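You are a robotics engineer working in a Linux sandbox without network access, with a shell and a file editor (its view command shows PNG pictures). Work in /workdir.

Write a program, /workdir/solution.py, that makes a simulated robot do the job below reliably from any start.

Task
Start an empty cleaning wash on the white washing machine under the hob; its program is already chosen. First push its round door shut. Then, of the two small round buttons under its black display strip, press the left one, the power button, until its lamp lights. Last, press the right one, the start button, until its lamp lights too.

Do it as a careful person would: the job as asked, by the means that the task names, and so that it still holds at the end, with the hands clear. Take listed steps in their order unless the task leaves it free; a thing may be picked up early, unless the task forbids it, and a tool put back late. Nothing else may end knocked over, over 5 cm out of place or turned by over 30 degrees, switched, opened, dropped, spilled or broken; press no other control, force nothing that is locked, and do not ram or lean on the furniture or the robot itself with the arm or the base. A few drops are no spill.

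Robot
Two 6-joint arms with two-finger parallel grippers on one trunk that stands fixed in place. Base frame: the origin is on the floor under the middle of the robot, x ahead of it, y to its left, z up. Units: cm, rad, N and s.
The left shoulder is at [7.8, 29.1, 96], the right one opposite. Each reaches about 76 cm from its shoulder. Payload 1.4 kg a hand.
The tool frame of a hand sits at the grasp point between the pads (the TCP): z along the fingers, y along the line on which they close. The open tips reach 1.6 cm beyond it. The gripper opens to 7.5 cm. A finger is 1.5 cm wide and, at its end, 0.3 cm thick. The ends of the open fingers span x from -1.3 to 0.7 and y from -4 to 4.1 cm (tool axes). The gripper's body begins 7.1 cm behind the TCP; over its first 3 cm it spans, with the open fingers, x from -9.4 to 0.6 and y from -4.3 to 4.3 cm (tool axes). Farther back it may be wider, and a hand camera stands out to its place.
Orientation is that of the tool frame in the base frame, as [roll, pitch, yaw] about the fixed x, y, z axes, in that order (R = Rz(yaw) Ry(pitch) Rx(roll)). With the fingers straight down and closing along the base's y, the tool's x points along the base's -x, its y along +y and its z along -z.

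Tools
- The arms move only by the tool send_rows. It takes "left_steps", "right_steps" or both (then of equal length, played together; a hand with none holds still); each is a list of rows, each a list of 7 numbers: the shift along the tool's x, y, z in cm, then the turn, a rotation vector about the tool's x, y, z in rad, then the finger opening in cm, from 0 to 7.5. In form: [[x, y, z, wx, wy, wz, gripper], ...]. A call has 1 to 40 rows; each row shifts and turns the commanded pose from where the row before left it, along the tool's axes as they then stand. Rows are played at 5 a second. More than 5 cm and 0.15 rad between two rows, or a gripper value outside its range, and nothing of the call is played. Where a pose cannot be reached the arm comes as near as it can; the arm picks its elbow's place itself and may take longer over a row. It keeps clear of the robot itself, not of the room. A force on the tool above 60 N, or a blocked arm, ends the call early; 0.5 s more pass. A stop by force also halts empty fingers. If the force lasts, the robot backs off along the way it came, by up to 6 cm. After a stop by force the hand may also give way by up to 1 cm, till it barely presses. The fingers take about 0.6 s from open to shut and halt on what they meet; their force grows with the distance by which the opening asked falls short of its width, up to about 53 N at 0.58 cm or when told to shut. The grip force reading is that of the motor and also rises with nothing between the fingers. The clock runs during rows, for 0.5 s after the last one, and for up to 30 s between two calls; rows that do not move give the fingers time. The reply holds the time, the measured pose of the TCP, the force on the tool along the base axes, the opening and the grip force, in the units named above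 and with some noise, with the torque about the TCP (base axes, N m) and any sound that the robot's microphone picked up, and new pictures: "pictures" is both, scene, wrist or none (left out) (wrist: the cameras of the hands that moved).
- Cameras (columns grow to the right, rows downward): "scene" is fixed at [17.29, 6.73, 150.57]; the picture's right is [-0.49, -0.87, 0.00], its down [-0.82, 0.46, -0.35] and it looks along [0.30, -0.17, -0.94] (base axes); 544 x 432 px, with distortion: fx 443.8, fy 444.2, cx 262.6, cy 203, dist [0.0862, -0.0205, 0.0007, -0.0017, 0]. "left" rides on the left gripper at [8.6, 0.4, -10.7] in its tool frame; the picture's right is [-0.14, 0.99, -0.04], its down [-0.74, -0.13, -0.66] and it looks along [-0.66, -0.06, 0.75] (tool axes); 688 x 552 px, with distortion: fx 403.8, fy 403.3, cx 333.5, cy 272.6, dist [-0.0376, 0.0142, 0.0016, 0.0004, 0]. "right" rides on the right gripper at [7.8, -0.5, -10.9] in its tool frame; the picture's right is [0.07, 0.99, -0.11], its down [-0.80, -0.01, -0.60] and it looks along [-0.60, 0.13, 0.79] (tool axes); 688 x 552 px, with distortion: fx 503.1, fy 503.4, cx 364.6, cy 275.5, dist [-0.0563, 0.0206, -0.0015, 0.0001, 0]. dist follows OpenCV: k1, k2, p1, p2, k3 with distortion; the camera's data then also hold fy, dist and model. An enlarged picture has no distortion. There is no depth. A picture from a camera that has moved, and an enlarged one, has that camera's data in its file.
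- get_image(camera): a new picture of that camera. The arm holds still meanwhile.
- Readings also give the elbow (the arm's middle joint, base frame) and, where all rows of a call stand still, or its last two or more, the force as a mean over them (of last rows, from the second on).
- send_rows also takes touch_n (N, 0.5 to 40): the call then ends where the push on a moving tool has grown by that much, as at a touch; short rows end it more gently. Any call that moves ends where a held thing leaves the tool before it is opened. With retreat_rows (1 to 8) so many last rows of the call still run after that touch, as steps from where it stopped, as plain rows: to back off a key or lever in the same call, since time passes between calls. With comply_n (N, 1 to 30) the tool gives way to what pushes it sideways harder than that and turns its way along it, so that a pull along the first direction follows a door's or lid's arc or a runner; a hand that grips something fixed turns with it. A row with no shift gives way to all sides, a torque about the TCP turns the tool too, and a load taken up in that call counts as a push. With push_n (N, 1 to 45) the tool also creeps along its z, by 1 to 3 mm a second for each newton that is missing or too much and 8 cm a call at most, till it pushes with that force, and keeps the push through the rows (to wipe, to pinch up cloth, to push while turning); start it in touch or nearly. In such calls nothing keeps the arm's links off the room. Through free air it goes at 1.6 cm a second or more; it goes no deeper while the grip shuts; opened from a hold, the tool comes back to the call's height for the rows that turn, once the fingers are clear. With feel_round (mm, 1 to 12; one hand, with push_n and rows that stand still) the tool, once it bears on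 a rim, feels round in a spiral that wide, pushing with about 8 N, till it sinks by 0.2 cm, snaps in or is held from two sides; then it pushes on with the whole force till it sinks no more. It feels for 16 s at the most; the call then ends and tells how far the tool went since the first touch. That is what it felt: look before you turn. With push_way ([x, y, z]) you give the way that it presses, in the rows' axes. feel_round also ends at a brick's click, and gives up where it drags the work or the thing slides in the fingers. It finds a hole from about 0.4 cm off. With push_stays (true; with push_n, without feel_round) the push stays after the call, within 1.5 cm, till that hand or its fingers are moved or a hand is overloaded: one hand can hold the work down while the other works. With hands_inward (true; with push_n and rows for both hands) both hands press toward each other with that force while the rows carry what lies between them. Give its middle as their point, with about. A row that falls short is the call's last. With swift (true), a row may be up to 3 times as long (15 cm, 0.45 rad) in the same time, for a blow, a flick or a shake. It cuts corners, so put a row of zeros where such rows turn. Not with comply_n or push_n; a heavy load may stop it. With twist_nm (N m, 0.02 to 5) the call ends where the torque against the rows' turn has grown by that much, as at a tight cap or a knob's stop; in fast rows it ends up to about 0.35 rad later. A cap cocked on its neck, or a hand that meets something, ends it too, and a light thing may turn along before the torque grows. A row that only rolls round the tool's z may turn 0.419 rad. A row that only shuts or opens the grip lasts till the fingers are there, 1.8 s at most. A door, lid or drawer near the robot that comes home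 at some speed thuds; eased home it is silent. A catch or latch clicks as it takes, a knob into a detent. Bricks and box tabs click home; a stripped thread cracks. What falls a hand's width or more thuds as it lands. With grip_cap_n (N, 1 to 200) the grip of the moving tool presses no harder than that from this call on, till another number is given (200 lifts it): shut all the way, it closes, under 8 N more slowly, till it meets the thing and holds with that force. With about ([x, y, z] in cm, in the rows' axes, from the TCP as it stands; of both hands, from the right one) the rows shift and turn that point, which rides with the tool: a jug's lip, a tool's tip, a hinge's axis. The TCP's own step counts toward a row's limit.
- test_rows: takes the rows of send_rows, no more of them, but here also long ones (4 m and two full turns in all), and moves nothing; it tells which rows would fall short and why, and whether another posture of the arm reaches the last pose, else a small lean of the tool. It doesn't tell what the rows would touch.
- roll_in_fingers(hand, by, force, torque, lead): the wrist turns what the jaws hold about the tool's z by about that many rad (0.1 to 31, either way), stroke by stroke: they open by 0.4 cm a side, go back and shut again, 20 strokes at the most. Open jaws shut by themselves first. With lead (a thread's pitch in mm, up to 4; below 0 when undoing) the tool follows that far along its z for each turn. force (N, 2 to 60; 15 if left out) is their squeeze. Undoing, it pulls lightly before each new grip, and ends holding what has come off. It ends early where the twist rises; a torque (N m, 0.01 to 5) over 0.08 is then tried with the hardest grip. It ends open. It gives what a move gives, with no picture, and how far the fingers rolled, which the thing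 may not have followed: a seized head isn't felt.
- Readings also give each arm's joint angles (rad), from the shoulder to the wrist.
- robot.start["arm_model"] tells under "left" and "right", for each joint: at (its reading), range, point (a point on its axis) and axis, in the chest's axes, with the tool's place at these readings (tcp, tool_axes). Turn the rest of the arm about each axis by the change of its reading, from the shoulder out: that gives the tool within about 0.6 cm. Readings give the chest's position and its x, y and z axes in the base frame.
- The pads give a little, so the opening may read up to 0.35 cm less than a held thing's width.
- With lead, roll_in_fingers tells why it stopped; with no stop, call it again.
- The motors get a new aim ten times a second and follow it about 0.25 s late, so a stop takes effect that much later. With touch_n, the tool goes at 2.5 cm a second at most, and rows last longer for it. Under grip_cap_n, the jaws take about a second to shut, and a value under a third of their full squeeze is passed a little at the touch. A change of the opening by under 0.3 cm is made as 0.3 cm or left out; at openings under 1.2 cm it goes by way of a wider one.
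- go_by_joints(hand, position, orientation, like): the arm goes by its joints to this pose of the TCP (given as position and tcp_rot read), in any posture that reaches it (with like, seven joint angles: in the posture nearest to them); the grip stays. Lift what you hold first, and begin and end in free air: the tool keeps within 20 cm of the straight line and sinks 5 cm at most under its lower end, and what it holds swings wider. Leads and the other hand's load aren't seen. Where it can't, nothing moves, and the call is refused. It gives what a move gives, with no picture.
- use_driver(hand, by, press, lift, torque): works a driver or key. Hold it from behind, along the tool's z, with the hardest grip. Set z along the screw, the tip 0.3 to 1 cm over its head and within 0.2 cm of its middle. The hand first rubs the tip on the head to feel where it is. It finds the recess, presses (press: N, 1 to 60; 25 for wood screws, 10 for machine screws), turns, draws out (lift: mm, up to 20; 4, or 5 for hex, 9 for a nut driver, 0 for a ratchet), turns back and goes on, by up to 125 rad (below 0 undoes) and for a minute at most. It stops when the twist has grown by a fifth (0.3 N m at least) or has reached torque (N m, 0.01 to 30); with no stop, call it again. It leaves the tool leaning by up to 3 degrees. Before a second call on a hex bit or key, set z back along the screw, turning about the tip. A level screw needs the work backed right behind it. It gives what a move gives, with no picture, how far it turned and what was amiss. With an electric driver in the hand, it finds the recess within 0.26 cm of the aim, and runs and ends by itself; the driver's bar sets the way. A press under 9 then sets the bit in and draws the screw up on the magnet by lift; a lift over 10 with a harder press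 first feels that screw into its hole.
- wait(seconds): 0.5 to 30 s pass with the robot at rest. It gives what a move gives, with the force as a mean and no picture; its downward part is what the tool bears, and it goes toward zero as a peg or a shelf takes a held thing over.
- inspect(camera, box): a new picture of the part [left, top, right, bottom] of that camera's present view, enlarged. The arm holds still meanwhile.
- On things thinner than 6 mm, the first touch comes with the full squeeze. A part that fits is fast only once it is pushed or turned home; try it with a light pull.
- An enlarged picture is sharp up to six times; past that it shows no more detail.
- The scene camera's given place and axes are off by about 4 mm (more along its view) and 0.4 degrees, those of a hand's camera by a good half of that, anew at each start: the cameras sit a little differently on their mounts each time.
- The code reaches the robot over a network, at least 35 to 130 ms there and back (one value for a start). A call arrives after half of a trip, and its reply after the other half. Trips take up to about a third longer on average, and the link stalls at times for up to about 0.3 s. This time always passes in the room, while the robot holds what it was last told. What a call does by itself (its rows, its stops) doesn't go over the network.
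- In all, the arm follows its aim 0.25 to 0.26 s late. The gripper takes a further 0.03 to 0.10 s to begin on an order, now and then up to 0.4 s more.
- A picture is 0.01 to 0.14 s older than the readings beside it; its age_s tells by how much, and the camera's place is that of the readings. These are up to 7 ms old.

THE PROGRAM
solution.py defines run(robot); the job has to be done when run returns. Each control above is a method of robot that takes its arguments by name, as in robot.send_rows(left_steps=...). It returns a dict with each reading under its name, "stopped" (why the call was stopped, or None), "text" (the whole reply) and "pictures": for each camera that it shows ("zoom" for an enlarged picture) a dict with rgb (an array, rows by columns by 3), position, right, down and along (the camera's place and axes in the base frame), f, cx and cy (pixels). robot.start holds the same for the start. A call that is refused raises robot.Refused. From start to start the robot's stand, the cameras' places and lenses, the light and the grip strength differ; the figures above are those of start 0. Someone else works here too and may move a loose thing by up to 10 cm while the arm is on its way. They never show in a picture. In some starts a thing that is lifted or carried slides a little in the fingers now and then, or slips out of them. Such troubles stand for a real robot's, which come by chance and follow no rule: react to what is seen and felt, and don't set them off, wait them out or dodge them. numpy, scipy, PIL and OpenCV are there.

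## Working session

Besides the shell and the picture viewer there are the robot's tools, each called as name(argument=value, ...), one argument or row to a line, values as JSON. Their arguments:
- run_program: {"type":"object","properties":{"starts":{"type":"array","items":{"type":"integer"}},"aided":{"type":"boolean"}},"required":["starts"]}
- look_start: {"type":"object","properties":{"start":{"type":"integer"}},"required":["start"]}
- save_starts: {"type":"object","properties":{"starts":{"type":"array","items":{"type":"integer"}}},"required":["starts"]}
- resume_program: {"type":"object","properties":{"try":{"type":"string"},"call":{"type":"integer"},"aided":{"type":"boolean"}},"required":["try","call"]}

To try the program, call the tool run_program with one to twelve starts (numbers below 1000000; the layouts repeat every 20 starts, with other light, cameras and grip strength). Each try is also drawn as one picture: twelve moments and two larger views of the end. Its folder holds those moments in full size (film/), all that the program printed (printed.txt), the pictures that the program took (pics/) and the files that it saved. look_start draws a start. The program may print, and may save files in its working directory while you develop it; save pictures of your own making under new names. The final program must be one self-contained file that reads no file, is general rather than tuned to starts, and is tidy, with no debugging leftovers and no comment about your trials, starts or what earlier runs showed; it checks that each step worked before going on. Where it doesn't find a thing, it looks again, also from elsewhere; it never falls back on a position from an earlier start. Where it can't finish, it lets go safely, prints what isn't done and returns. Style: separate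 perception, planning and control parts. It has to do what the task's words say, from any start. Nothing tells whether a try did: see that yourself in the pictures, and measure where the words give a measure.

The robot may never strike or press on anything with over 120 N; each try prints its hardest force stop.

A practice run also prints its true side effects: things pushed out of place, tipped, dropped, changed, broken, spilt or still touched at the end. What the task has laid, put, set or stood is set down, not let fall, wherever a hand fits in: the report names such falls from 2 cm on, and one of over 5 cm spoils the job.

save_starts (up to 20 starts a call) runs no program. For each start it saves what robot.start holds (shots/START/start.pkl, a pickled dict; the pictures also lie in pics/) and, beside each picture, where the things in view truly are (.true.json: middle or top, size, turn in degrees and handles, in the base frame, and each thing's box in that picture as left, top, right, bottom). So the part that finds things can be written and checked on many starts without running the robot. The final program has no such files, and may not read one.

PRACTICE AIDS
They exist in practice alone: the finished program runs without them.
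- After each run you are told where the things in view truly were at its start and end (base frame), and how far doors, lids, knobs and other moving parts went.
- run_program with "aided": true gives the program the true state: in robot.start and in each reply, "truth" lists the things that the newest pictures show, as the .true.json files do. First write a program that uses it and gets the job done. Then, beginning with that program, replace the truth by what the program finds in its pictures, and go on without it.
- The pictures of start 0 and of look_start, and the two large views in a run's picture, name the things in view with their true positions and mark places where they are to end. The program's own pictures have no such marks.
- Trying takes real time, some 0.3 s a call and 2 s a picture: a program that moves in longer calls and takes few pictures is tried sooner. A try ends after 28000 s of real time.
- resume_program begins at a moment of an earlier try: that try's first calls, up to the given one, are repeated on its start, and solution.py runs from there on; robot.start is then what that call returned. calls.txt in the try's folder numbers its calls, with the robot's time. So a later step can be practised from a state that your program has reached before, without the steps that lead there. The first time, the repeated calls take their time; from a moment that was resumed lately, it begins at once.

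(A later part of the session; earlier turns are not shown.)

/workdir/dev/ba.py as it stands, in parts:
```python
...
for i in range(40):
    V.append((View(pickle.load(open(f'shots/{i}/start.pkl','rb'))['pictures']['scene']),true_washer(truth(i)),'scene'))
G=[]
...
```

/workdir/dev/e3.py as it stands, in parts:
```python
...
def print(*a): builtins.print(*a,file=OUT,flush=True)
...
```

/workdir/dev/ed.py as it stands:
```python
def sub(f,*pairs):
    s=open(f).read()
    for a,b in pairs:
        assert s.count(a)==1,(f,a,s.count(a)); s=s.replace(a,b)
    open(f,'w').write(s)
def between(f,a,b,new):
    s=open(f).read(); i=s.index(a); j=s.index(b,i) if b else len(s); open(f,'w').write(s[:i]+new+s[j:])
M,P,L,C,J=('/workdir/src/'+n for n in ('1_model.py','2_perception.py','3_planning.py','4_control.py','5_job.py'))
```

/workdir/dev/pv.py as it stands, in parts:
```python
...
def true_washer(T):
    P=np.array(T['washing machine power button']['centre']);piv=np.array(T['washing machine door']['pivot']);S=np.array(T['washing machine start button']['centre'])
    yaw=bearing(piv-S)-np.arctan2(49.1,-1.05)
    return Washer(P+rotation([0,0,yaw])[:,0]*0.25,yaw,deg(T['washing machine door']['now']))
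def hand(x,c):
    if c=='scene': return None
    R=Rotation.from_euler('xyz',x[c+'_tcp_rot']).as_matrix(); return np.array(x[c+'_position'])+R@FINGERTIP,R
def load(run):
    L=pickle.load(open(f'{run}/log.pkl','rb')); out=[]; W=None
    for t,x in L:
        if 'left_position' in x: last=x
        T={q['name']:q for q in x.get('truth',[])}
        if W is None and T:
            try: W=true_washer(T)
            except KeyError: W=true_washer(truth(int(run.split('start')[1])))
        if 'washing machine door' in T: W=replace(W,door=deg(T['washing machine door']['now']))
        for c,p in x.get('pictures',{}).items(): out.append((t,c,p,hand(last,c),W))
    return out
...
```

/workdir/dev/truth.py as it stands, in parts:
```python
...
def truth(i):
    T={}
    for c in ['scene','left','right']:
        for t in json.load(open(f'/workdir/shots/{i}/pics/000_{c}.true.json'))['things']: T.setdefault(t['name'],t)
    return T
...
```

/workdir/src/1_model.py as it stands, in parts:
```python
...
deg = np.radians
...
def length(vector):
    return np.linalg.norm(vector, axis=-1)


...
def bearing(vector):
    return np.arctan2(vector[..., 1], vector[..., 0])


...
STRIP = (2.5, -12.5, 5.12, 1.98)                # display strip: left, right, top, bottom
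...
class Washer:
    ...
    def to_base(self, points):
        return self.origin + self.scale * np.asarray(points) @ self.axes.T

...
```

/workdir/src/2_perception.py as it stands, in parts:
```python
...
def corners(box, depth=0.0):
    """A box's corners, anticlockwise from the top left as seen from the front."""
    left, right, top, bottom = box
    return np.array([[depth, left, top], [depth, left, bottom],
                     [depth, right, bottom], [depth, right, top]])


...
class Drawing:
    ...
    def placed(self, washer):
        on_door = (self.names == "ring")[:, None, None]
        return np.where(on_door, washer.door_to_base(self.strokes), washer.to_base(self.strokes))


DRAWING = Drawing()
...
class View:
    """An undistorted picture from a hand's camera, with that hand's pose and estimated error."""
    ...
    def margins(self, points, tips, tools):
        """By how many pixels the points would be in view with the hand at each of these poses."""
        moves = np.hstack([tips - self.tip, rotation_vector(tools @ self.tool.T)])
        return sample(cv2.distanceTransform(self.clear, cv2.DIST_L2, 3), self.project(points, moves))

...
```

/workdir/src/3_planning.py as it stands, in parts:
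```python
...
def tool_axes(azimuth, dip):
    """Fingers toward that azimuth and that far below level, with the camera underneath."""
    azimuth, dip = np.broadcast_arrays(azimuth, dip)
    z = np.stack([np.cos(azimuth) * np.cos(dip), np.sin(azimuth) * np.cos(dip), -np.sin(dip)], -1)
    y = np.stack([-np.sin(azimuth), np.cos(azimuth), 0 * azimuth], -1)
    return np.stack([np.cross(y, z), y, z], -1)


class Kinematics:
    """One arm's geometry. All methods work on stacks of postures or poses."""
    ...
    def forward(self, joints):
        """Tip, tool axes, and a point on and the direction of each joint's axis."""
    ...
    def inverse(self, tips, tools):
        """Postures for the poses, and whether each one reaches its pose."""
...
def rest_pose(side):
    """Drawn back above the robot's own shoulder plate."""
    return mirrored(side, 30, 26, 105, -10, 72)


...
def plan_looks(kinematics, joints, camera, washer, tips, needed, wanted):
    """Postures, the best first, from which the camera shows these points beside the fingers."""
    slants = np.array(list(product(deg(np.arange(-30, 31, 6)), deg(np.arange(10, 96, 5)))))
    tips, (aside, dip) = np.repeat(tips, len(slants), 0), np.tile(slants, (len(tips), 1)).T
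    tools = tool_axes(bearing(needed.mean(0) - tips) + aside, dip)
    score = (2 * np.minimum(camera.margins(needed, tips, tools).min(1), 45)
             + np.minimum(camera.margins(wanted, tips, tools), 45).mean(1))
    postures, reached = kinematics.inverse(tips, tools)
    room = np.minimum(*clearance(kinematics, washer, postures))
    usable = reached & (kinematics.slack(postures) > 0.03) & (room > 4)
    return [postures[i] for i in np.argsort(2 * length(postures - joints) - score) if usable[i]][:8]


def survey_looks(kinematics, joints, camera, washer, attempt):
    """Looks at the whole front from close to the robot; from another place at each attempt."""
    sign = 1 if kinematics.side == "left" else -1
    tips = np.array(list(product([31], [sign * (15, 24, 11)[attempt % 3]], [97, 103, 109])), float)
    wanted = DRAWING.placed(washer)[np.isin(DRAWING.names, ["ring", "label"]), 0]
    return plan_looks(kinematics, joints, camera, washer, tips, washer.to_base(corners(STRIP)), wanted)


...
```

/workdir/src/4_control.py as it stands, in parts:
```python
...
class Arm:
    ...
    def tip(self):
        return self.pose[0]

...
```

View /workdir/dev/s.png

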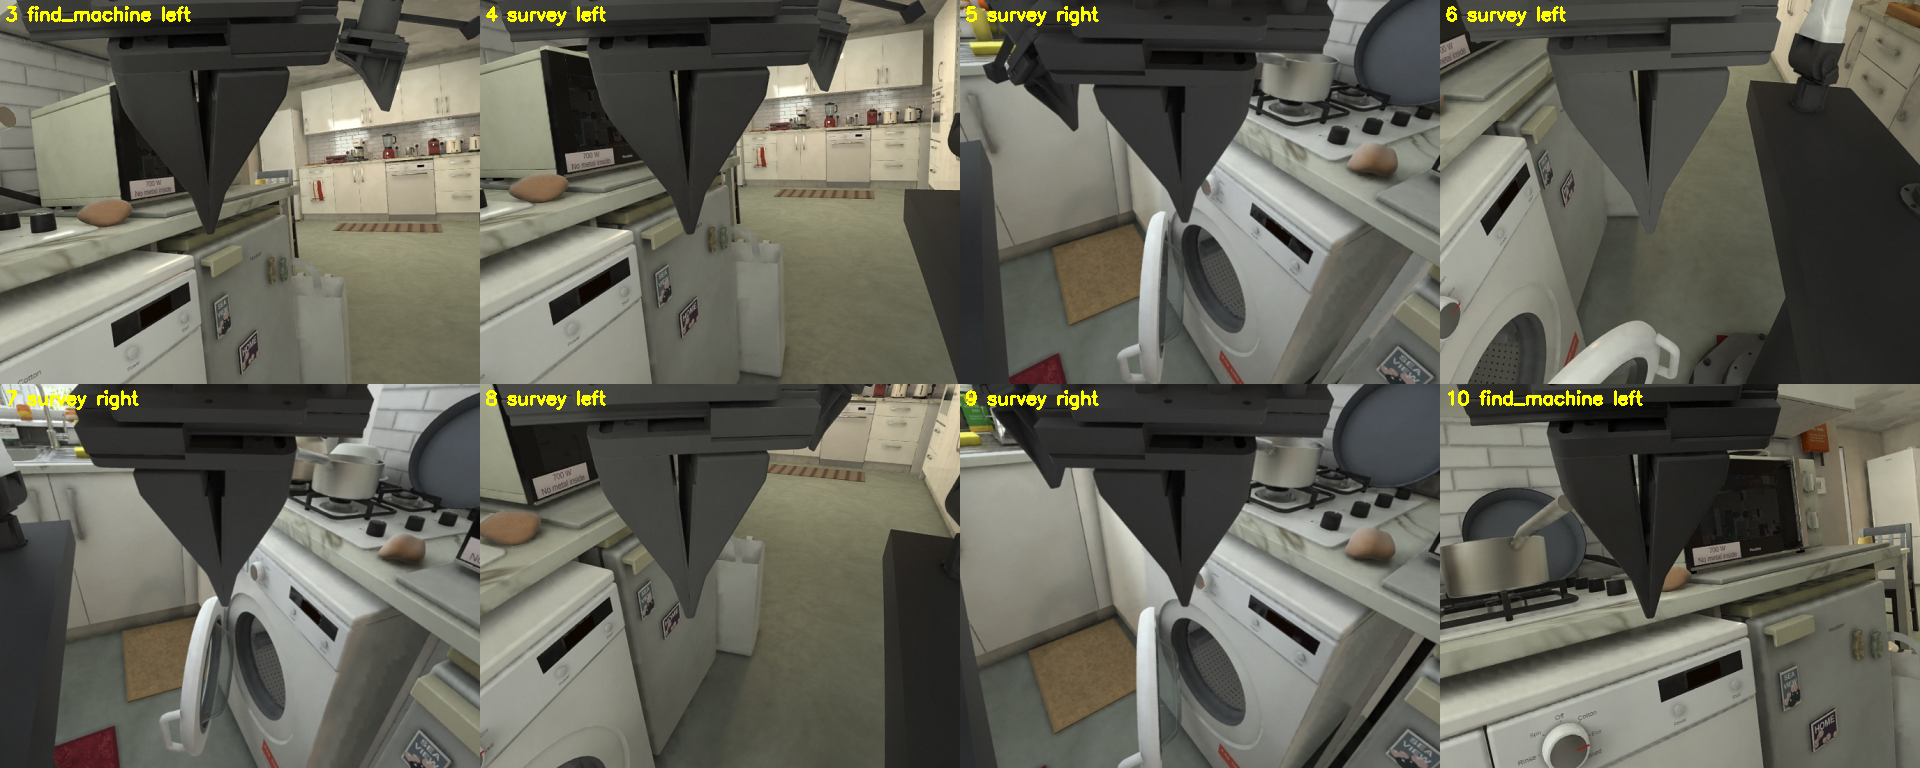

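```bash
cd /workdir && python3 - <<'E'
import sys; sys.path.insert(0,'dev')
from ed import *
between(L,"    slants = np.array(list(product(deg(np.arange(-30","    postures, reached = kinematics.inverse(tips, tools)",'''    slants = np.array(list(product(deg(np.arange(-40, 41, 8)), deg(np.arange(10, 101, 5)))))
    tips, (aside, dip) = np.repeat(tips, len(slants), 0), np.tile(slants, (len(tips), 1)).T
    tools = tool_axes(bearing((needed.mean(0) + wanted.mean(0)) / 2 - tips) + aside, dip)
    score = (np.minimum(camera.margins(needed, tips, tools).min(1), 40)
             * (0.5 + np.minimum(camera.margins(wanted, tips, tools) / 25, 1).mean(1)))
''')
sub(L,("np.argsort(2 * length(postures - joints) - score)","np.argsort(length(postures - joints) - score)"))
E
cat > dev/t5.py <<'E'
from pv import *
for lay in map(int,sys.argv[1:]):
  T=true_washer(truth(lay)); o=[]
  for i in range(0,40,2):
    st=pickle.load(open(f'shots/{i}/start.pkl','rb')); s='left'
    k=Kinematics(st,s); cam=View(st['pictures'][s],*hand(st,s)); q0=k.inverse(*[x[None] for x in rest_pose(s)])[0][0]; r=[]
    for att in range(3):
        q=survey_looks(k,q0,cam,replace(T,door=deg(20)),att)[0]; tip,tool=k.forward(q[None])[:2]
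        r.append('z%.0f az%.0f dip%.0f m%.0f ring%d'%(tip[0,2],np.degrees(bearing(tool[0,:,1]))-90,np.degrees(np.arctan2(-tool[0,2,2],-tool[0,2,0])),cam.margins(T.to_base(corners(STRIP)),tip,tool).min(),(cam.margins(DRAWING.placed(T)[DRAWING.names=='ring',0],tip,tool)>0).sum()))
    print(lay,i,'f%.0f'%cam.lens[0,0],r)
print(k.low,k.high)
E
python3 dev/t5.py 2
```

```text
2 0 f404 ['z97 az19 dip90 m40 ring72', 'z97 az2 dip85 m57 ring68', 'z97 az20 dip85 m40 ring57']
2 2 f462 ['z97 az19 dip90 m52 ring61', 'z97 az2 dip90 m42 ring72', 'z97 az28 dip90 m45 ring62']
2 4 f493 ['z103 az11 dip80 m52 ring34', 'z103 az2 dip80 m43 ring34', 'z97 az20 dip80 m29 ring42']
2 6 f402 ['z103 az11 dip80 m45 ring63', 'z103 az2 dip80 m64 ring72', 'z97 az28 dip85 m54 ring72']
2 8 f403 ['z97 az19 dip85 m56 ring72', 'z103 az2 dip80 m73 ring58', 'z97 az28 dip85 m58 ring72']
2 10 f455 ['z97 az11 dip80 m42 ring52', 'z103 az-6 dip80 m47 ring59', 'z97 az20 dip80 m50 ring54']
2 12 f484 ['z97 az11 dip85 m37 ring43', 'z97 az2 dip90 m38 ring60', 'z97 az20 dip85 m45 ring45']
2 14 f492 ['z103 az11 dip80 m49 ring45', 'z103 az2 dip85 m44 ring72', 'z103 az12 dip75 m42 ring34']
2 16 f500 ['z97 az11 dip80 m37 ring33', 'z103 az-6 dip80 m42 ring23', 'z97 az20 dip85 m23 ring46']
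2 18 f510 ['z103 az11 dip80 m40 ring41', 'z103 az-6 dip80 m53 ring43', 'z103 az12 dip80 m41 ring42']
2 20 f436 ['z103 az11 dip80 m48 ring36', 'z97 az2 dip85 m37 ring52', 'z97 az20 dip80 m37 ring43']
2 22 f520 ['z103 az-61 dip80 m35 ring0', 'z97 az-78 dip80 m36 ring18', 'z103 az12 dip75 m35 ring20']
2 24 f531 ['z103 az3 dip80 m42 ring41', 'z103 az-6 dip85 m44 ring72', 'z103 az12 dip80 m51 ring43']
2 26 f476 ['z103 az3 dip80 m46 ring32', 'z103 az-6 dip85 m48 ring50', 'z103 az12 dip80 m54 ring35']
2 28 f480 ['z97 az19 dip90 m31 ring61', 'z97 az2 dip85 m34 ring48', 'z97 az20 dip80 m35 ring38']
2 30 f465 ['z103 az11 dip80 m52 ring54', 'z103 az-6 dip80 m44 ring72', 'z103 az12 dip80 m33 ring55']
2 32 f464 ['z103 az11 dip80 m45 ring39', 'z103 az2 dip80 m38 ring39', 'z103 az20 dip75 m42 ring33']
2 34 f464 ['z103 az11 dip80 m53 ring42', 'z97 az2 dip85 m41 ring72', 'z97 az20 dip80 m41 ring48']
2 36 f474 ['z103 az11 dip80 m35 ring30', 'z103 az-6 dip80 m32 ring27', 'z103 az12 dip75 m43 ring19']
2 38 f495 ['z97 az11 dip85 m41 ring42', 'z97 az2 dip90 m34 ring56', 'z97 az20 dip85 m50 ring44']
[-2.58 -1.54  0.    0.03 -1.54  0.03 -2.06] [3.02 2.06 0.   3.05 1.54 3.11 2.06]
```

```bash
cd /workdir && python3 - <<'E'
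import sys; sys.path.insert(0,'dev')
from ed import *
sub(L,("product([31], [sign * (15, 24, 11)[attempt % 3]], [97, 103, 109])","product([27, 32], [sign * (17, 26, 12)[attempt % 3]], [97, 103, 109])"),
 ("* (0.5 + np.minimum","* (0.25 + np.minimum"))
E
cat > dev/t5.py <<'E'
from pv import *
for lay in map(int,sys.argv[1:]):
  T=true_washer(truth(lay)); o=[]
  for i,c in product(range(40),('left','right')):
    st=pickle.load(open(f'shots/{i}/start.pkl','rb')); s='left'
    k=Kinematics(st,s); cam=View(st['pictures'][c],*hand(st,c)); q0=k.inverse(*[x[None] for x in rest_pose(s)])[0][0]; r=[];n=[]
    for att in range(3):
        q=survey_looks(k,q0,cam,replace(T,door=deg(25)),att)[0]; tip,tool=k.forward(q[None])[:2]
        n.append((cam.margins(DRAWING.placed(T)[DRAWING.names=='ring',0],tip,tool)>0).sum())
        r.append('x%.0f z%.0f az%.0f dip%.0f m%.0f ring%d'%(tip[0,0],tip[0,2],np.degrees(bearing(tool[0,:,1]))-90,np.degrees(np.arctan2(-tool[0,2,2],-tool[0,2,0])),cam.margins(T.to_base(corners(STRIP)),tip,tool).min(),n[-1]))
    o.append(n)
    if n[0]<42: print(lay,i,c,'f%.0f'%cam.lens[0,0],r)
  print(np.percentile(o,[0,10,50],axis=0))
E
time python3 dev/t5.py 2
```

```text
2 0 right f503 ['x32 z103 az-2 dip80 m22 ring30', 'x27 z103 az-13 dip75 m42 ring29', 'x27 z103 az4 dip75 m33 ring32']
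2 3 left f510 ['x27 z103 az2 dip80 m27 ring37', 'x32 z97 az-83 dip80 m47 ring23', 'x27 z103 az12 dip80 m23 ring40']
2 3 right f441 ['x27 z103 az2 dip80 m40 ring38', 'x32 z103 az-11 dip85 m45 ring40', 'x27 z103 az12 dip80 m49 ring40']
2 5 right f466 ['x27 z103 az2 dip80 m37 ring35', 'x27 z103 az-13 dip80 m39 ring34', 'x27 z103 az4 dip75 m46 ring27']
2 7 right f496 ['x27 z103 az-6 dip75 m27 ring39', 'x27 z103 az-13 dip80 m29 ring59', 'x27 z103 az4 dip75 m37 ring41']
2 9 right f464 ['x27 z103 az-6 dip75 m31 ring40', 'x27 z103 az-13 dip80 m35 ring63', 'x27 z103 az4 dip75 m41 ring41']
2 12 left f484 ['x27 z97 az10 dip80 m49 ring40', 'x32 z97 az-3 dip90 m47 ring62', 'x27 z97 az20 dip85 m42 ring52']
2 13 right f496 ['x27 z103 az2 dip80 m45 ring32', 'x27 z103 az-13 dip80 m49 ring31', 'x27 z103 az4 dip80 m36 ring33']
2 14 right f491 ['x27 z103 az2 dip80 m57 ring40', 'x32 z103 az-11 dip85 m41 ring43', 'x27 z103 az12 dip80 m41 ring42']
2 15 left f476 ['x27 z103 az10 dip80 m27 ring35', 'x27 z103 az-5 dip80 m30 ring34', 'x27 z103 az12 dip75 m38 ring26']
2 16 left f500 ['x27 z103 az10 dip80 m53 ring36', 'x32 z103 az-3 dip85 m46 ring38', 'x32 z97 az18 dip85 m25 ring43']
2 17 left f506 ['x27 z103 az10 dip80 m27 ring29', 'x27 z103 az-5 dip80 m33 ring28', 'x27 z103 az12 dip75 m42 ring19']
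2 17 right f488 ['x27 z103 az2 dip80 m48 ring32', 'x32 z103 az-11 dip85 m55 ring35', 'x27 z103 az12 dip80 m52 ring36']
2 18 right f450 ['x32 z103 az-2 dip80 m44 ring34', 'x27 z103 az-13 dip80 m44 ring45', 'x27 z103 az4 dip80 m32 ring46']
2 22 left f520 ['x27 z103 az-62 dip80 m41 ring0', 'x32 z97 az-83 dip80 m35 ring21', 'x27 z103 az12 dip75 m30 ring28']
2 23 left f497 ['x27 z103 az2 dip75 m41 ring38', 'x27 z103 az-5 dip80 m36 ring55', 'x32 z103 az10 dip80 m41 ring41']
2 24 left f531 ['x32 z103 az6 dip80 m45 ring38', 'x32 z103 az-11 dip85 m39 ring72', 'x27 z103 az12 dip80 m44 ring51']
2 25 right f470 ['x27 z103 az2 dip80 m35 ring37', 'x32 z103 az-11 dip85 m40 ring36', 'x27 z103 az12 dip80 m45 ring39']
2 29 left f517 ['x27 z103 az10 dip80 m29 ring34', 'x27 z103 az-5 dip80 m38 ring34', 'x27 z103 az12 dip80 m25 ring35']
2 32 right f504 ['x32 z103 az-2 dip80 m29 ring25', 'x27 z103 az-13 dip80 m29 ring33', 'x27 z103 az4 dip75 m38 ring28']
2 35 right f506 ['x27 z103 az-6 dip80 m30 ring35', 'x27 z103 az-13 dip80 m38 ring33', 'x27 z103 az4 dip80 m41 ring38']
2 36 left f474 ['x27 z103 az10 dip80 m35 ring39', 'x27 z103 az-5 dip75 m45 ring25', 'x27 z103 az12 dip75 m35 ring29']
2 36 right f445 ['x32 z103 az-2 dip80 m40 ring33', 'x27 z103 az-13 dip75 m43 ring31', 'x27 z103 az4 dip75 m34 ring35']
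[[ 0.  21.  19. ]
 [34.  33.  34.8]
 [49.5 62.5 50.5]]
real	0m36.973s
user	0m36.564s
sys	0m0.417s
```

```bash
cd /workdir && ls && ls runs | tail -20 && cat dev/build.sh && wc -l src/*.py && cat src/1_model.py src/2_perception.py
```

```text
dev
pics
runs
shots
solution.py
src
start0
003_start2
004_start2
005_start0
005_start20
006_start0
006_start18
007_start0
007_start18
008_start18
009_start0
009_start18
009_start2
010_start0
011_start0
012_start1
012_start18
012_start2
012_start3
cd /workdir; cat src/[1-5]_*.py "$@" > solution.py; python3 -m py_compile solution.py && wc -l solution.py; rm -rf __pycache__
  129 src/1_model.py
  340 src/2_perception.py
  249 src/3_planning.py
  117 src/4_control.py
  179 src/5_job.py
 1014 total
"""Start a wash: push the washing machine's door shut, then press Power, then Start.

Perception fits a drawing of the machine's front to the edges in the pictures.
Planning picks the arm and the slant of the hand with which the soft joints can push.
Control moves an arm and presses with it. The job, at the end, checks step by step.
Units are cm, rad and N.
"""
from dataclasses import dataclass, replace
from functools import partial
from itertools import product

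import cv2
import numpy as np
from scipy.ndimage import map_coordinates
from scipy.optimize import least_squares
from scipy.spatial.transform import Rotation

deg = np.radians
FINGERTIP = np.array([-0.5, 0.0, 1.6])      # the corner of the shut fingers that pushes (tool axes)


class Trouble(Exception):
    """A step of the job could not be done."""


def rotation(vector):
    return Rotation.from_rotvec(vector).as_matrix()


def rotation_vector(matrix):
    return Rotation.from_matrix(matrix).as_rotvec()


def length(vector):
    return np.linalg.norm(vector, axis=-1)


def unit(vector):
    return vector / np.maximum(length(vector), 1e-9)[..., None]


def dot(first, second):
    return np.sum(first * second, axis=-1)


def across(vector, direction):
    """The part of a vector at right angles to a unit direction."""
    return vector - dot(vector, direction)[..., None] * direction


def bearing(vector):
    return np.arctan2(vector[..., 1], vector[..., 0])


def gap_to_box(points, middle, half_size):
    return length(np.maximum(np.abs(points - middle) - half_size, 0))


# ======================================================================================
# The appliance
# ======================================================================================
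# Its own axes: x into the machine, y to the left, z up, from the foot of the power button.

STRIP = (2.5, -12.5, 5.12, 1.98)                # display strip: left, right, top, bottom
DIGITS = (-2.0, -8.0, 4.8, 2.3)
LABEL = (3.55, -11.5, -54.0, -60.4)
LAMP = (-1.4, -2.6, 0.6, -0.6)                  # the power lamp lies within this box
BUTTONS = {"power": 0.0, "start": -10.5}
BUTTON_HEIGHT = 0.45
DIAL = ([-1.5, 15.5, 1.6], [1.5, 2.7, 2.7])     # middle, half size
HINGE = np.array([-1.3, 38.6, -31.95])
DOOR_MIDDLE = 23.6                              # from the hinge
DOOR_RADIUS = 23.0
DOOR_FACE = 3.0                                 # face of the white ring, from the hinge's plane
HANDLE = ([-5.0, -21.3, 0.0], [2.5, 1.2, 6.0])  # middle, half size, in the door's axes
RING_MIDDLE = 19.6                              # radius at which the ring is pushed
CATCH_ANGLE = deg(2.5)                          # the door meets its catch here


@dataclass(frozen=True)
class Washer:
    """Where the machine stands in the base frame, and how far its door is open."""
    origin: np.ndarray
    yaw: float
    door: float = 0.0
    scale: float = 1.0

    @classmethod
    def from_numbers(cls, numbers):
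        return cls(numbers[:3], *numbers[3:])

    @property
    def numbers(self):
        return np.r_[self.origin, self.yaw, self.door, self.scale]

    @property
    def axes(self):
        return rotation([0, 0, self.yaw])

    @property
    def door_axes(self):
        return rotation([0, 0, self.yaw - self.door])

    @property
    def strip_middle(self):
        return self.to_base([0, np.mean(STRIP[:2]), np.mean(STRIP[2:])])

    def to_base(self, points):
        return self.origin + self.scale * np.asarray(points) @ self.axes.T

    def to_own(self, points):
        return (points - self.origin) @ self.axes / self.scale

    def door_to_base(self, points):
        """Door points are given from the door's middle, in the axes of the shut door."""
        from_hinge = np.asarray(points) - [0, DOOR_MIDDLE, 0]
        return self.to_base(HINGE) + self.scale * from_hinge @ self.door_axes.T

    def to_door(self, points):
        from_hinge = (points - self.to_base(HINGE)) @ self.door_axes / self.scale
        return from_hinge + [0, DOOR_MIDDLE, 0]

    def gap_to_door(self, points):
        own = self.to_door(points)
        disc = np.hypot(np.maximum(length(own[..., 1:]) - DOOR_RADIUS, 0),
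                        np.maximum(np.abs(own[..., 0]) - DOOR_FACE, 0))
        return np.minimum(disc, gap_to_box(own, *HANDLE))


# ======================================================================================
# Perception
# ======================================================================================
# A hand's error is the shift and the turn, at its fingertip, from its reported pose to its
# true one. Its camera rides with it, so fitting a picture tells where the tip really is.

HAND_ERROR = np.r_[[0.8] * 3, deg([3.0] * 3)]       # standard deviations
GRIPPER_OUTLINE = [(0.7, 3.8), (1.25, 0), (3.15, -4.3), (3.15, -5.2), (4.9, -5.2), (4.9, -12)]


def corners(box, depth=0.0):
    """A box's corners, anticlockwise from the top left as seen from the front."""
    left, right, top, bottom = box
    return np.array([[depth, left, top], [depth, left, bottom],
                     [depth, right, bottom], [depth, right, top]])


def grid(box):
    left, right, top, bottom = box
    y, z = np.meshgrid(np.arange(left, right, -0.05), np.arange(top, bottom, -0.05))
    return np.dstack([0 * y, y, z])


def line(start, end, count):
    points = np.linspace(start, end, count + 2)[1:-1]
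    return np.stack([points, points + 0.1 * unit(np.subtract(end, start))], 1)


def rectangle(box, depth, counts):
    ends = corners(box, depth)
    return np.vstack([line(ends[i], ends[(i + 1) % 4], counts[i % 2]) for i in range(4)])


def circle(middle, radius, count):
    angles = np.linspace(0, 2 * np.pi, count, endpoint=False)[:, None] + [0, 0.01]
    return middle + radius * np.stack([0 * angles, -np.cos(angles), np.sin(angles)], -1)


class Drawing:
    """The front's edges as short strokes with the darker side on their left."""

    def __init__(self):
        parts = [  # name, how sharply it is defined (cm), strokes
            ("strip", 0.03, rectangle(STRIP, 0.0, (7, 24))),
            ("label", 0.1, rectangle(LABEL, 0.3, (4, 8))),
            ("side", 0.4, line([0.45, -14.95, 5], [0.45, -14.95, -60], 22)),
            ("drum", 0.2, circle([1.4, 15.05, -31.95], 17.0, 48)),
            ("ring", 0.2, circle([-2.45, 0, 0], 17.1, 72)),
            ("seam", 0.2, line([0.3, 44, -3.55], [0.3, -14, -3.55], 40)),
            ("seam", 0.2, line([0.35, 44, 6.75], [0.35, -14, 6.75], 30)),
            ("seam", 0.15, line([0.05, 23.3, 6], [0.05, 23.3, -3], 8))]
        self.strokes = np.vstack([strokes for _, _, strokes in parts])
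        self.names = np.array([name for name, _, strokes in parts for _ in strokes])
        self.softness = np.array([soft for _, soft, strokes in parts for _ in strokes])

    def placed(self, washer):
        on_door = (self.names == "ring")[:, None, None]
        return np.where(on_door, washer.door_to_base(self.strokes), washer.to_base(self.strokes))


DRAWING = Drawing()


def sample(image, pixels, order=1):
    return map_coordinates(image, [pixels[..., 1], pixels[..., 0]], order=order)


class View:
    """An undistorted picture from a hand's camera, with that hand's pose and estimated error."""

    def __init__(self, picture, tip, tool):
        self.tip, self.tool = tip, tool
        self.error = self.expected_error = np.zeros(6)
        self.spread = HAND_ERROR
        self.position = np.array(picture["position"], float)
        axes = np.transpose([picture[name] for name in ("right", "down", "along")])
        self.axes = Rotation.from_matrix(axes).as_matrix()
        self.lens = np.array([[picture["f"], 0, picture["cx"]],
                              [0, picture.get("fy", picture["f"]), picture["cy"]], [0, 0, 1]])
        distortion = np.array(picture.get("dist", np.zeros(5)), float)
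        self.rgb = cv2.undistort(np.float32(picture["rgb"]), self.lens, distortion)
        self.light = cv2.GaussianBlur(self.rgb[..., 1:].mean(2), (0, 0), 0.8) + 10
        self.clear = self._beside_gripper(distortion)

    def _beside_gripper(self, distortion):
        """A mask of the pixels that show the room."""
        frame = cv2.undistort(np.ones(self.light.shape, np.uint8), self.lens, distortion)
        frame = cv2.erode(frame, np.ones((7, 7)), borderValue=0)
        half = np.array([[0, y, z] for y, z in GRIPPER_OUTLINE])
        outline = self.tip + (np.vstack([half, half[::-1] * [1, -1, 1]]) - FINGERTIP) @ self.tool.T
        return cv2.fillPoly(frame, [np.int32(self.project(outline))], 0)

    def following(self, earlier):
        """The hand has hardly moved since that view, so its error is much the same."""
        self.error = self.expected_error = earlier.error
        self.spread = HAND_ERROR / 4
        return self

    @property
    def eye(self):
        return self.tip + self.error[:3] + rotation(self.error[3:]) @ (self.position - self.tip)

    def project(self, points, error=None):
        """Pixels of the points; with a stack of errors, one set of pixels for each."""
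        error = self.error if error is None else error
        from_tip = (points.reshape(-1, 3) - self.tip - error[..., None, :3]) @ rotation(error[..., 3:])
        rays = (from_tip + self.tip - self.position) @ self.axes @ self.lens.T
        pixels = np.where(rays[..., 2:] > 0.1, rays[..., :2] / np.maximum(rays[..., 2:], 0.1), -1e4)
        return pixels.reshape(*error.shape[:-1], *points.shape[:-1], 2)

    def project_strokes(self, strokes, error=None):
        """Pixels of the strokes, and the directions toward their brighter side."""
        ends = self.project(strokes, error)
        along = unit(ends[..., 1, :] - ends[..., 0, :])
        return ends[..., 0, :], along[..., ::-1] * [-1, 1]

    def rays(self, pixels):
        return unit(np.c_[pixels, np.ones(len(pixels))] @ np.linalg.inv(self.lens).T @ self.axes.T)

    def shows(self, pixels):
        return sample(self.clear, pixels, order=0) > 0

    def margins(self, points, tips, tools):
        """By how many pixels the points would be in view with the hand at each of these poses."""
        moves = np.hstack([tips - self.tip, rotation_vector(tools @ self.tool.T)])
        return sample(cv2.distanceTransform(self.clear, cv2.DIST_L2, 3), self.project(points, moves))

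    def patch(self, washer, box):
        """The colours of a box on the panel, seen square on."""
        pixels = np.float32(self.project(washer.to_base(grid(box))))
        return cv2.GaussianBlur(cv2.remap(self.rgb, pixels, None, cv2.INTER_LINEAR), (0, 0), 1.5)


def in_sight(view, washer):
    """Which strokes face the camera and aren't hidden by the door."""
    points = DRAWING.placed(washer)[:, 0]
    sight_lines = np.linspace(points, view.eye, 40)
    before_door = unit(washer.to_door(view.eye))[0] < -0.2
    return np.where(DRAWING.names == "ring", before_door, washer.gap_to_door(sight_lines).min(0) > 0.3)


@dataclass
class Matches:
    """For the strokes that a view shows: the edge found near each, if there is one."""
    strokes: np.ndarray
    pixels: np.ndarray
    normals: np.ndarray
    tolerances: np.ndarray
    found: np.ndarray


def match_edges(view, washer, reach):
    """Search across each stroke, so many pixels beyond its tolerance, for its edge or seam."""
    strokes = DRAWING.placed(washer)
    pixels, normals = view.project_strokes(strokes)
    shown = np.flatnonzero(in_sight(view, washer) & view.shows(pixels))
    pixels, normals = pixels[shown], normals[shown]
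    pixels_per_cm = view.lens[0, 0] / length(strokes[shown, 0] - view.eye)
    tolerances = np.hypot(0.6, DRAWING.softness[shown] * pixels_per_cm)

    offsets = np.arange(-30, 30, 0.25)
    probes = pixels[:, None] + offsets[:, None] * normals[:, None]

    def light(shift):
        return sample(view.light, probes + shift * normals[:, None])

    step, groove = light(1) - light(-1), np.minimum(light(2.5), light(-2.5)) - light(0)
    strength = np.where((DRAWING.names[shown] == "seam")[:, None], 2 * groove, step)
    strength *= view.shows(probes) & (np.abs(offsets) < reach + 1.5 * tolerances[:, None])
    best = np.arange(len(shown)), strength.argmax(1)
    return Matches(shown, probes[best], normals, tolerances, strength[best] > 0.08 * light(0)[best])


def support(view, washer, name, at_least):
    """The share of a part's strokes that lie on edges; 0 if fewer than so many are in view."""
    matches = match_edges(view, washer, reach=0.5)
    found = matches.found[DRAWING.names[matches.strokes] == name]
    return found.mean() if len(found) >= at_least else 0.0


def fit(views, washer, freedom, reaches=(8, 6, 4, 2, 2)):
    """Adjust the machine and the cameras' errors until the drawing lies on the edges.

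    The freedom is how uncertain each of the machine's numbers is beforehand.
    """
    expected = np.concatenate([washer.numbers] + [view.expected_error for view in views])
    spread = np.concatenate([np.maximum(freedom, 1e-4)] + [view.spread for view in views])
    state = np.concatenate([washer.numbers] + [view.error for view in views])

    def misfit(numbers, all_matches):
        own, *errors = numbers.reshape(-1, 6)
        points = DRAWING.placed(Washer.from_numbers(own))[:, 0]
        return np.concatenate([
            dot(view.project(points[m.strokes], error) - m.pixels, m.normals) * m.found / m.tolerances
            for view, error, m in zip(views, errors, all_matches)])

    for reach in reaches:
        matches = [match_edges(view, washer, reach) for view in views]
        residuals = misfit(state, matches)
        slopes = np.array([misfit(state + nudge, matches) - residuals
                           for nudge in 1e-3 * np.diag(spread)]) / 1e-3
        step = np.zeros(len(state))
        for outlier in np.geomspace(reach, 1.0, 8):
            weighted = slopes / (1 + ((residuals + step @ slopes) / outlier) ** 2) ** 2
            step = np.linalg.solve(weighted @ slopes.T + np.eye(len(state)),
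                                   (expected - state) / spread - weighted @ residuals)
        state = state + step * spread
        washer = Washer.from_numbers(state[:6])
        for view, error in zip(views, state[6:].reshape(-1, 6)):
            view.error = error
    return washer


def edge_field(view, blur):
    """Directions toward the brighter side of strong edges, smeared over so many pixels."""
    slope = np.dstack(np.gradient(np.log(view.light))[::-1]) * view.clear[..., None]
    slope /= np.maximum(length(slope), 0.1)[..., None]
    return cv2.GaussianBlur(slope, (0, 0), blur)


def agreement(field, pixels, normals):
    return np.sum(sample(field[..., 0], pixels, 0) * normals[..., 0]
                  + sample(field[..., 1], pixels, 0) * normals[..., 1], -1)


def align(view, washer):
    """Search widely for the camera's error that lays the drawing roughly over the picture."""
    strokes = DRAWING.placed(washer)[in_sight(view, washer) & (DRAWING.names != "seam")][::2]
    random = np.random.default_rng(0)
    errors = np.zeros((3000, 6))
    for blur, jitter in ((10, 1.3), (7, 0.35), (4, 0.18), (2.5, 0.08)):
        errors = errors + jitter * random.standard_normal(errors.shape)
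        drawn = view.project_strokes(strokes, view.expected_error + errors * view.spread)
        best_first = np.argsort(-agreement(edge_field(view, blur), *drawn))
        errors = np.repeat(errors[best_first[:30]], 40, axis=0)
    view.error = view.expected_error + errors[0] * view.spread


def search_door(views, washer):
    """The machine with the door at the angle at which its ring agrees best with the views."""
    fields = [edge_field(view, 3) for view in views]

    def score(candidate):
        strokes, ring = DRAWING.placed(candidate), DRAWING.names == "ring"
        return sum(agreement(field, *view.project_strokes(strokes[ring & in_sight(view, candidate)]))
                   for view, field in zip(views, fields))

    return max((replace(washer, door=angle) for angle in deg(np.arange(0, 90, 1.0))), key=score)


def dark_quadrangles(view):
    """Corners of the dark four-sided patches in a picture."""
    found = []
    white = np.percentile(view.light[view.clear > 0], 80)
    for share in (0.55, 0.67, 0.4, 0.3):
        dark = np.uint8(view.light < share * white)
        for contour in cv2.findContours(dark, cv2.RETR_LIST, cv2.CHAIN_APPROX_SIMPLE)[0]:
            hull = cv2.convexHull(contour)
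            if cv2.contourArea(contour) < 120 or len(hull) < 4 or not view.shows(hull).all():
                continue
            quadrangle = cv2.approxPolyN(np.float32(hull), 4).reshape(4, 2)
            is_new = all(length(quadrangle.mean(0) - other.mean(0)) > 3 for other in found)
            if is_new and cv2.contourArea(contour) > 0.85 * cv2.contourArea(quadrangle):
                found.append(quadrangle)
    return found


def washer_from_strip(view, quadrangle):
    """Place the machine, and turn the camera a little, so that the strip has these corners."""
    rays = view.rays(quadrangle)
    sight = unit(rays.mean(0))
    left_to_right = np.argsort(np.cross(rays, sight)[:, 2])
    left, right = (sorted(pair, key=lambda i: rays[i, 2]) for pair in left_to_right.reshape(2, 2))
    order = left[::-1] + right
    distance = (STRIP[0] - STRIP[1]) / length(rays[left[0]] - rays[right[0]])

    def unpack(numbers):
        return Washer(numbers[:3], numbers[3]), np.r_[0, 0, 0, numbers[4:]]

    def misfit(numbers):
        washer, error = unpack(numbers)
        pixels = view.project(washer.to_base(corners(STRIP)), error)
        return np.r_[(pixels - quadrangle[order]).ravel(), error / view.spread]

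    guess = np.r_[view.position + distance * sight, bearing(sight), 0, 0, 0]
    washer, view.error = unpack(least_squares(misfit, guess, max_nfev=30).x)
    return washer


def find_washer(view):
    """Look for the black strip with the panel's seams around it; None if it isn't there."""
    best = (0.5, None, view.error)
    for quadrangle in dark_quadrangles(view):
        washer = fit([view], washer_from_strip(view, quadrangle), [5, 5, 5, deg(10), 0, 0])
        if support(view, washer, "strip", 50) > 0.85 and length(washer.origin - view.eye) < 130:
            candidate = (support(view, washer, "seam", 15), washer, view.error)
            best = max(best, candidate, key=lambda each: each[0])
    _, washer, view.error = best
    return washer


def measure_washer(views, guess):
    """The machine and its door from views of the whole front; None if they don't bear it out."""
    washer = guess
    for _ in range(2):
        for view in views:
            align(view, washer)
        washer = search_door(views, fit(views, washer, [3, 3, 3, deg(4), 0, 0]))
    washer = fit(views, replace(washer, scale=1.0), [3, 3, 3, deg(4), deg(4), 0.01])
    strip_fits = min(support(view, washer, "strip", 30) for view in views) > 0.85
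    door_fits = max(support(view, washer, "ring", 20) for view in views) > 0.7
    return washer if strip_fits and door_fits else None


def locate_hand(view, washer, part):
    """Estimate the hand's error from a view of that part; False if the part isn't seen."""
    align(view, washer)
    return support(view, fit([view], washer, [0, 0, 0, 0, deg(2), 0]), part, 12) > 0.75


def shows_display(view, washer):
    return all(view.shows(view.project(washer.to_base(grid(box)))).all() for box in (LAMP, DIGITS))


def digits_glow(view, washer):
    """How brightly each spot of the display glows, from 0 to 1."""
    return np.clip((view.patch(washer, DIGITS)[..., 0] - 60) / 120, 0, 1)


def lamp_is_lit(view, washer):
    """The lamp is a green dot on the white panel; the display lights up with it."""
    green = view.patch(washer, LAMP)[..., 1]
    return green.max() > 1.25 * np.median(green) or digits_glow(view, washer).mean() > 0.1


def digits_differ(first, second, washer):
    change = np.abs(digits_glow(first, washer) - digits_glow(second, washer))
    return np.mean(change > 0.5) > 0.003
```

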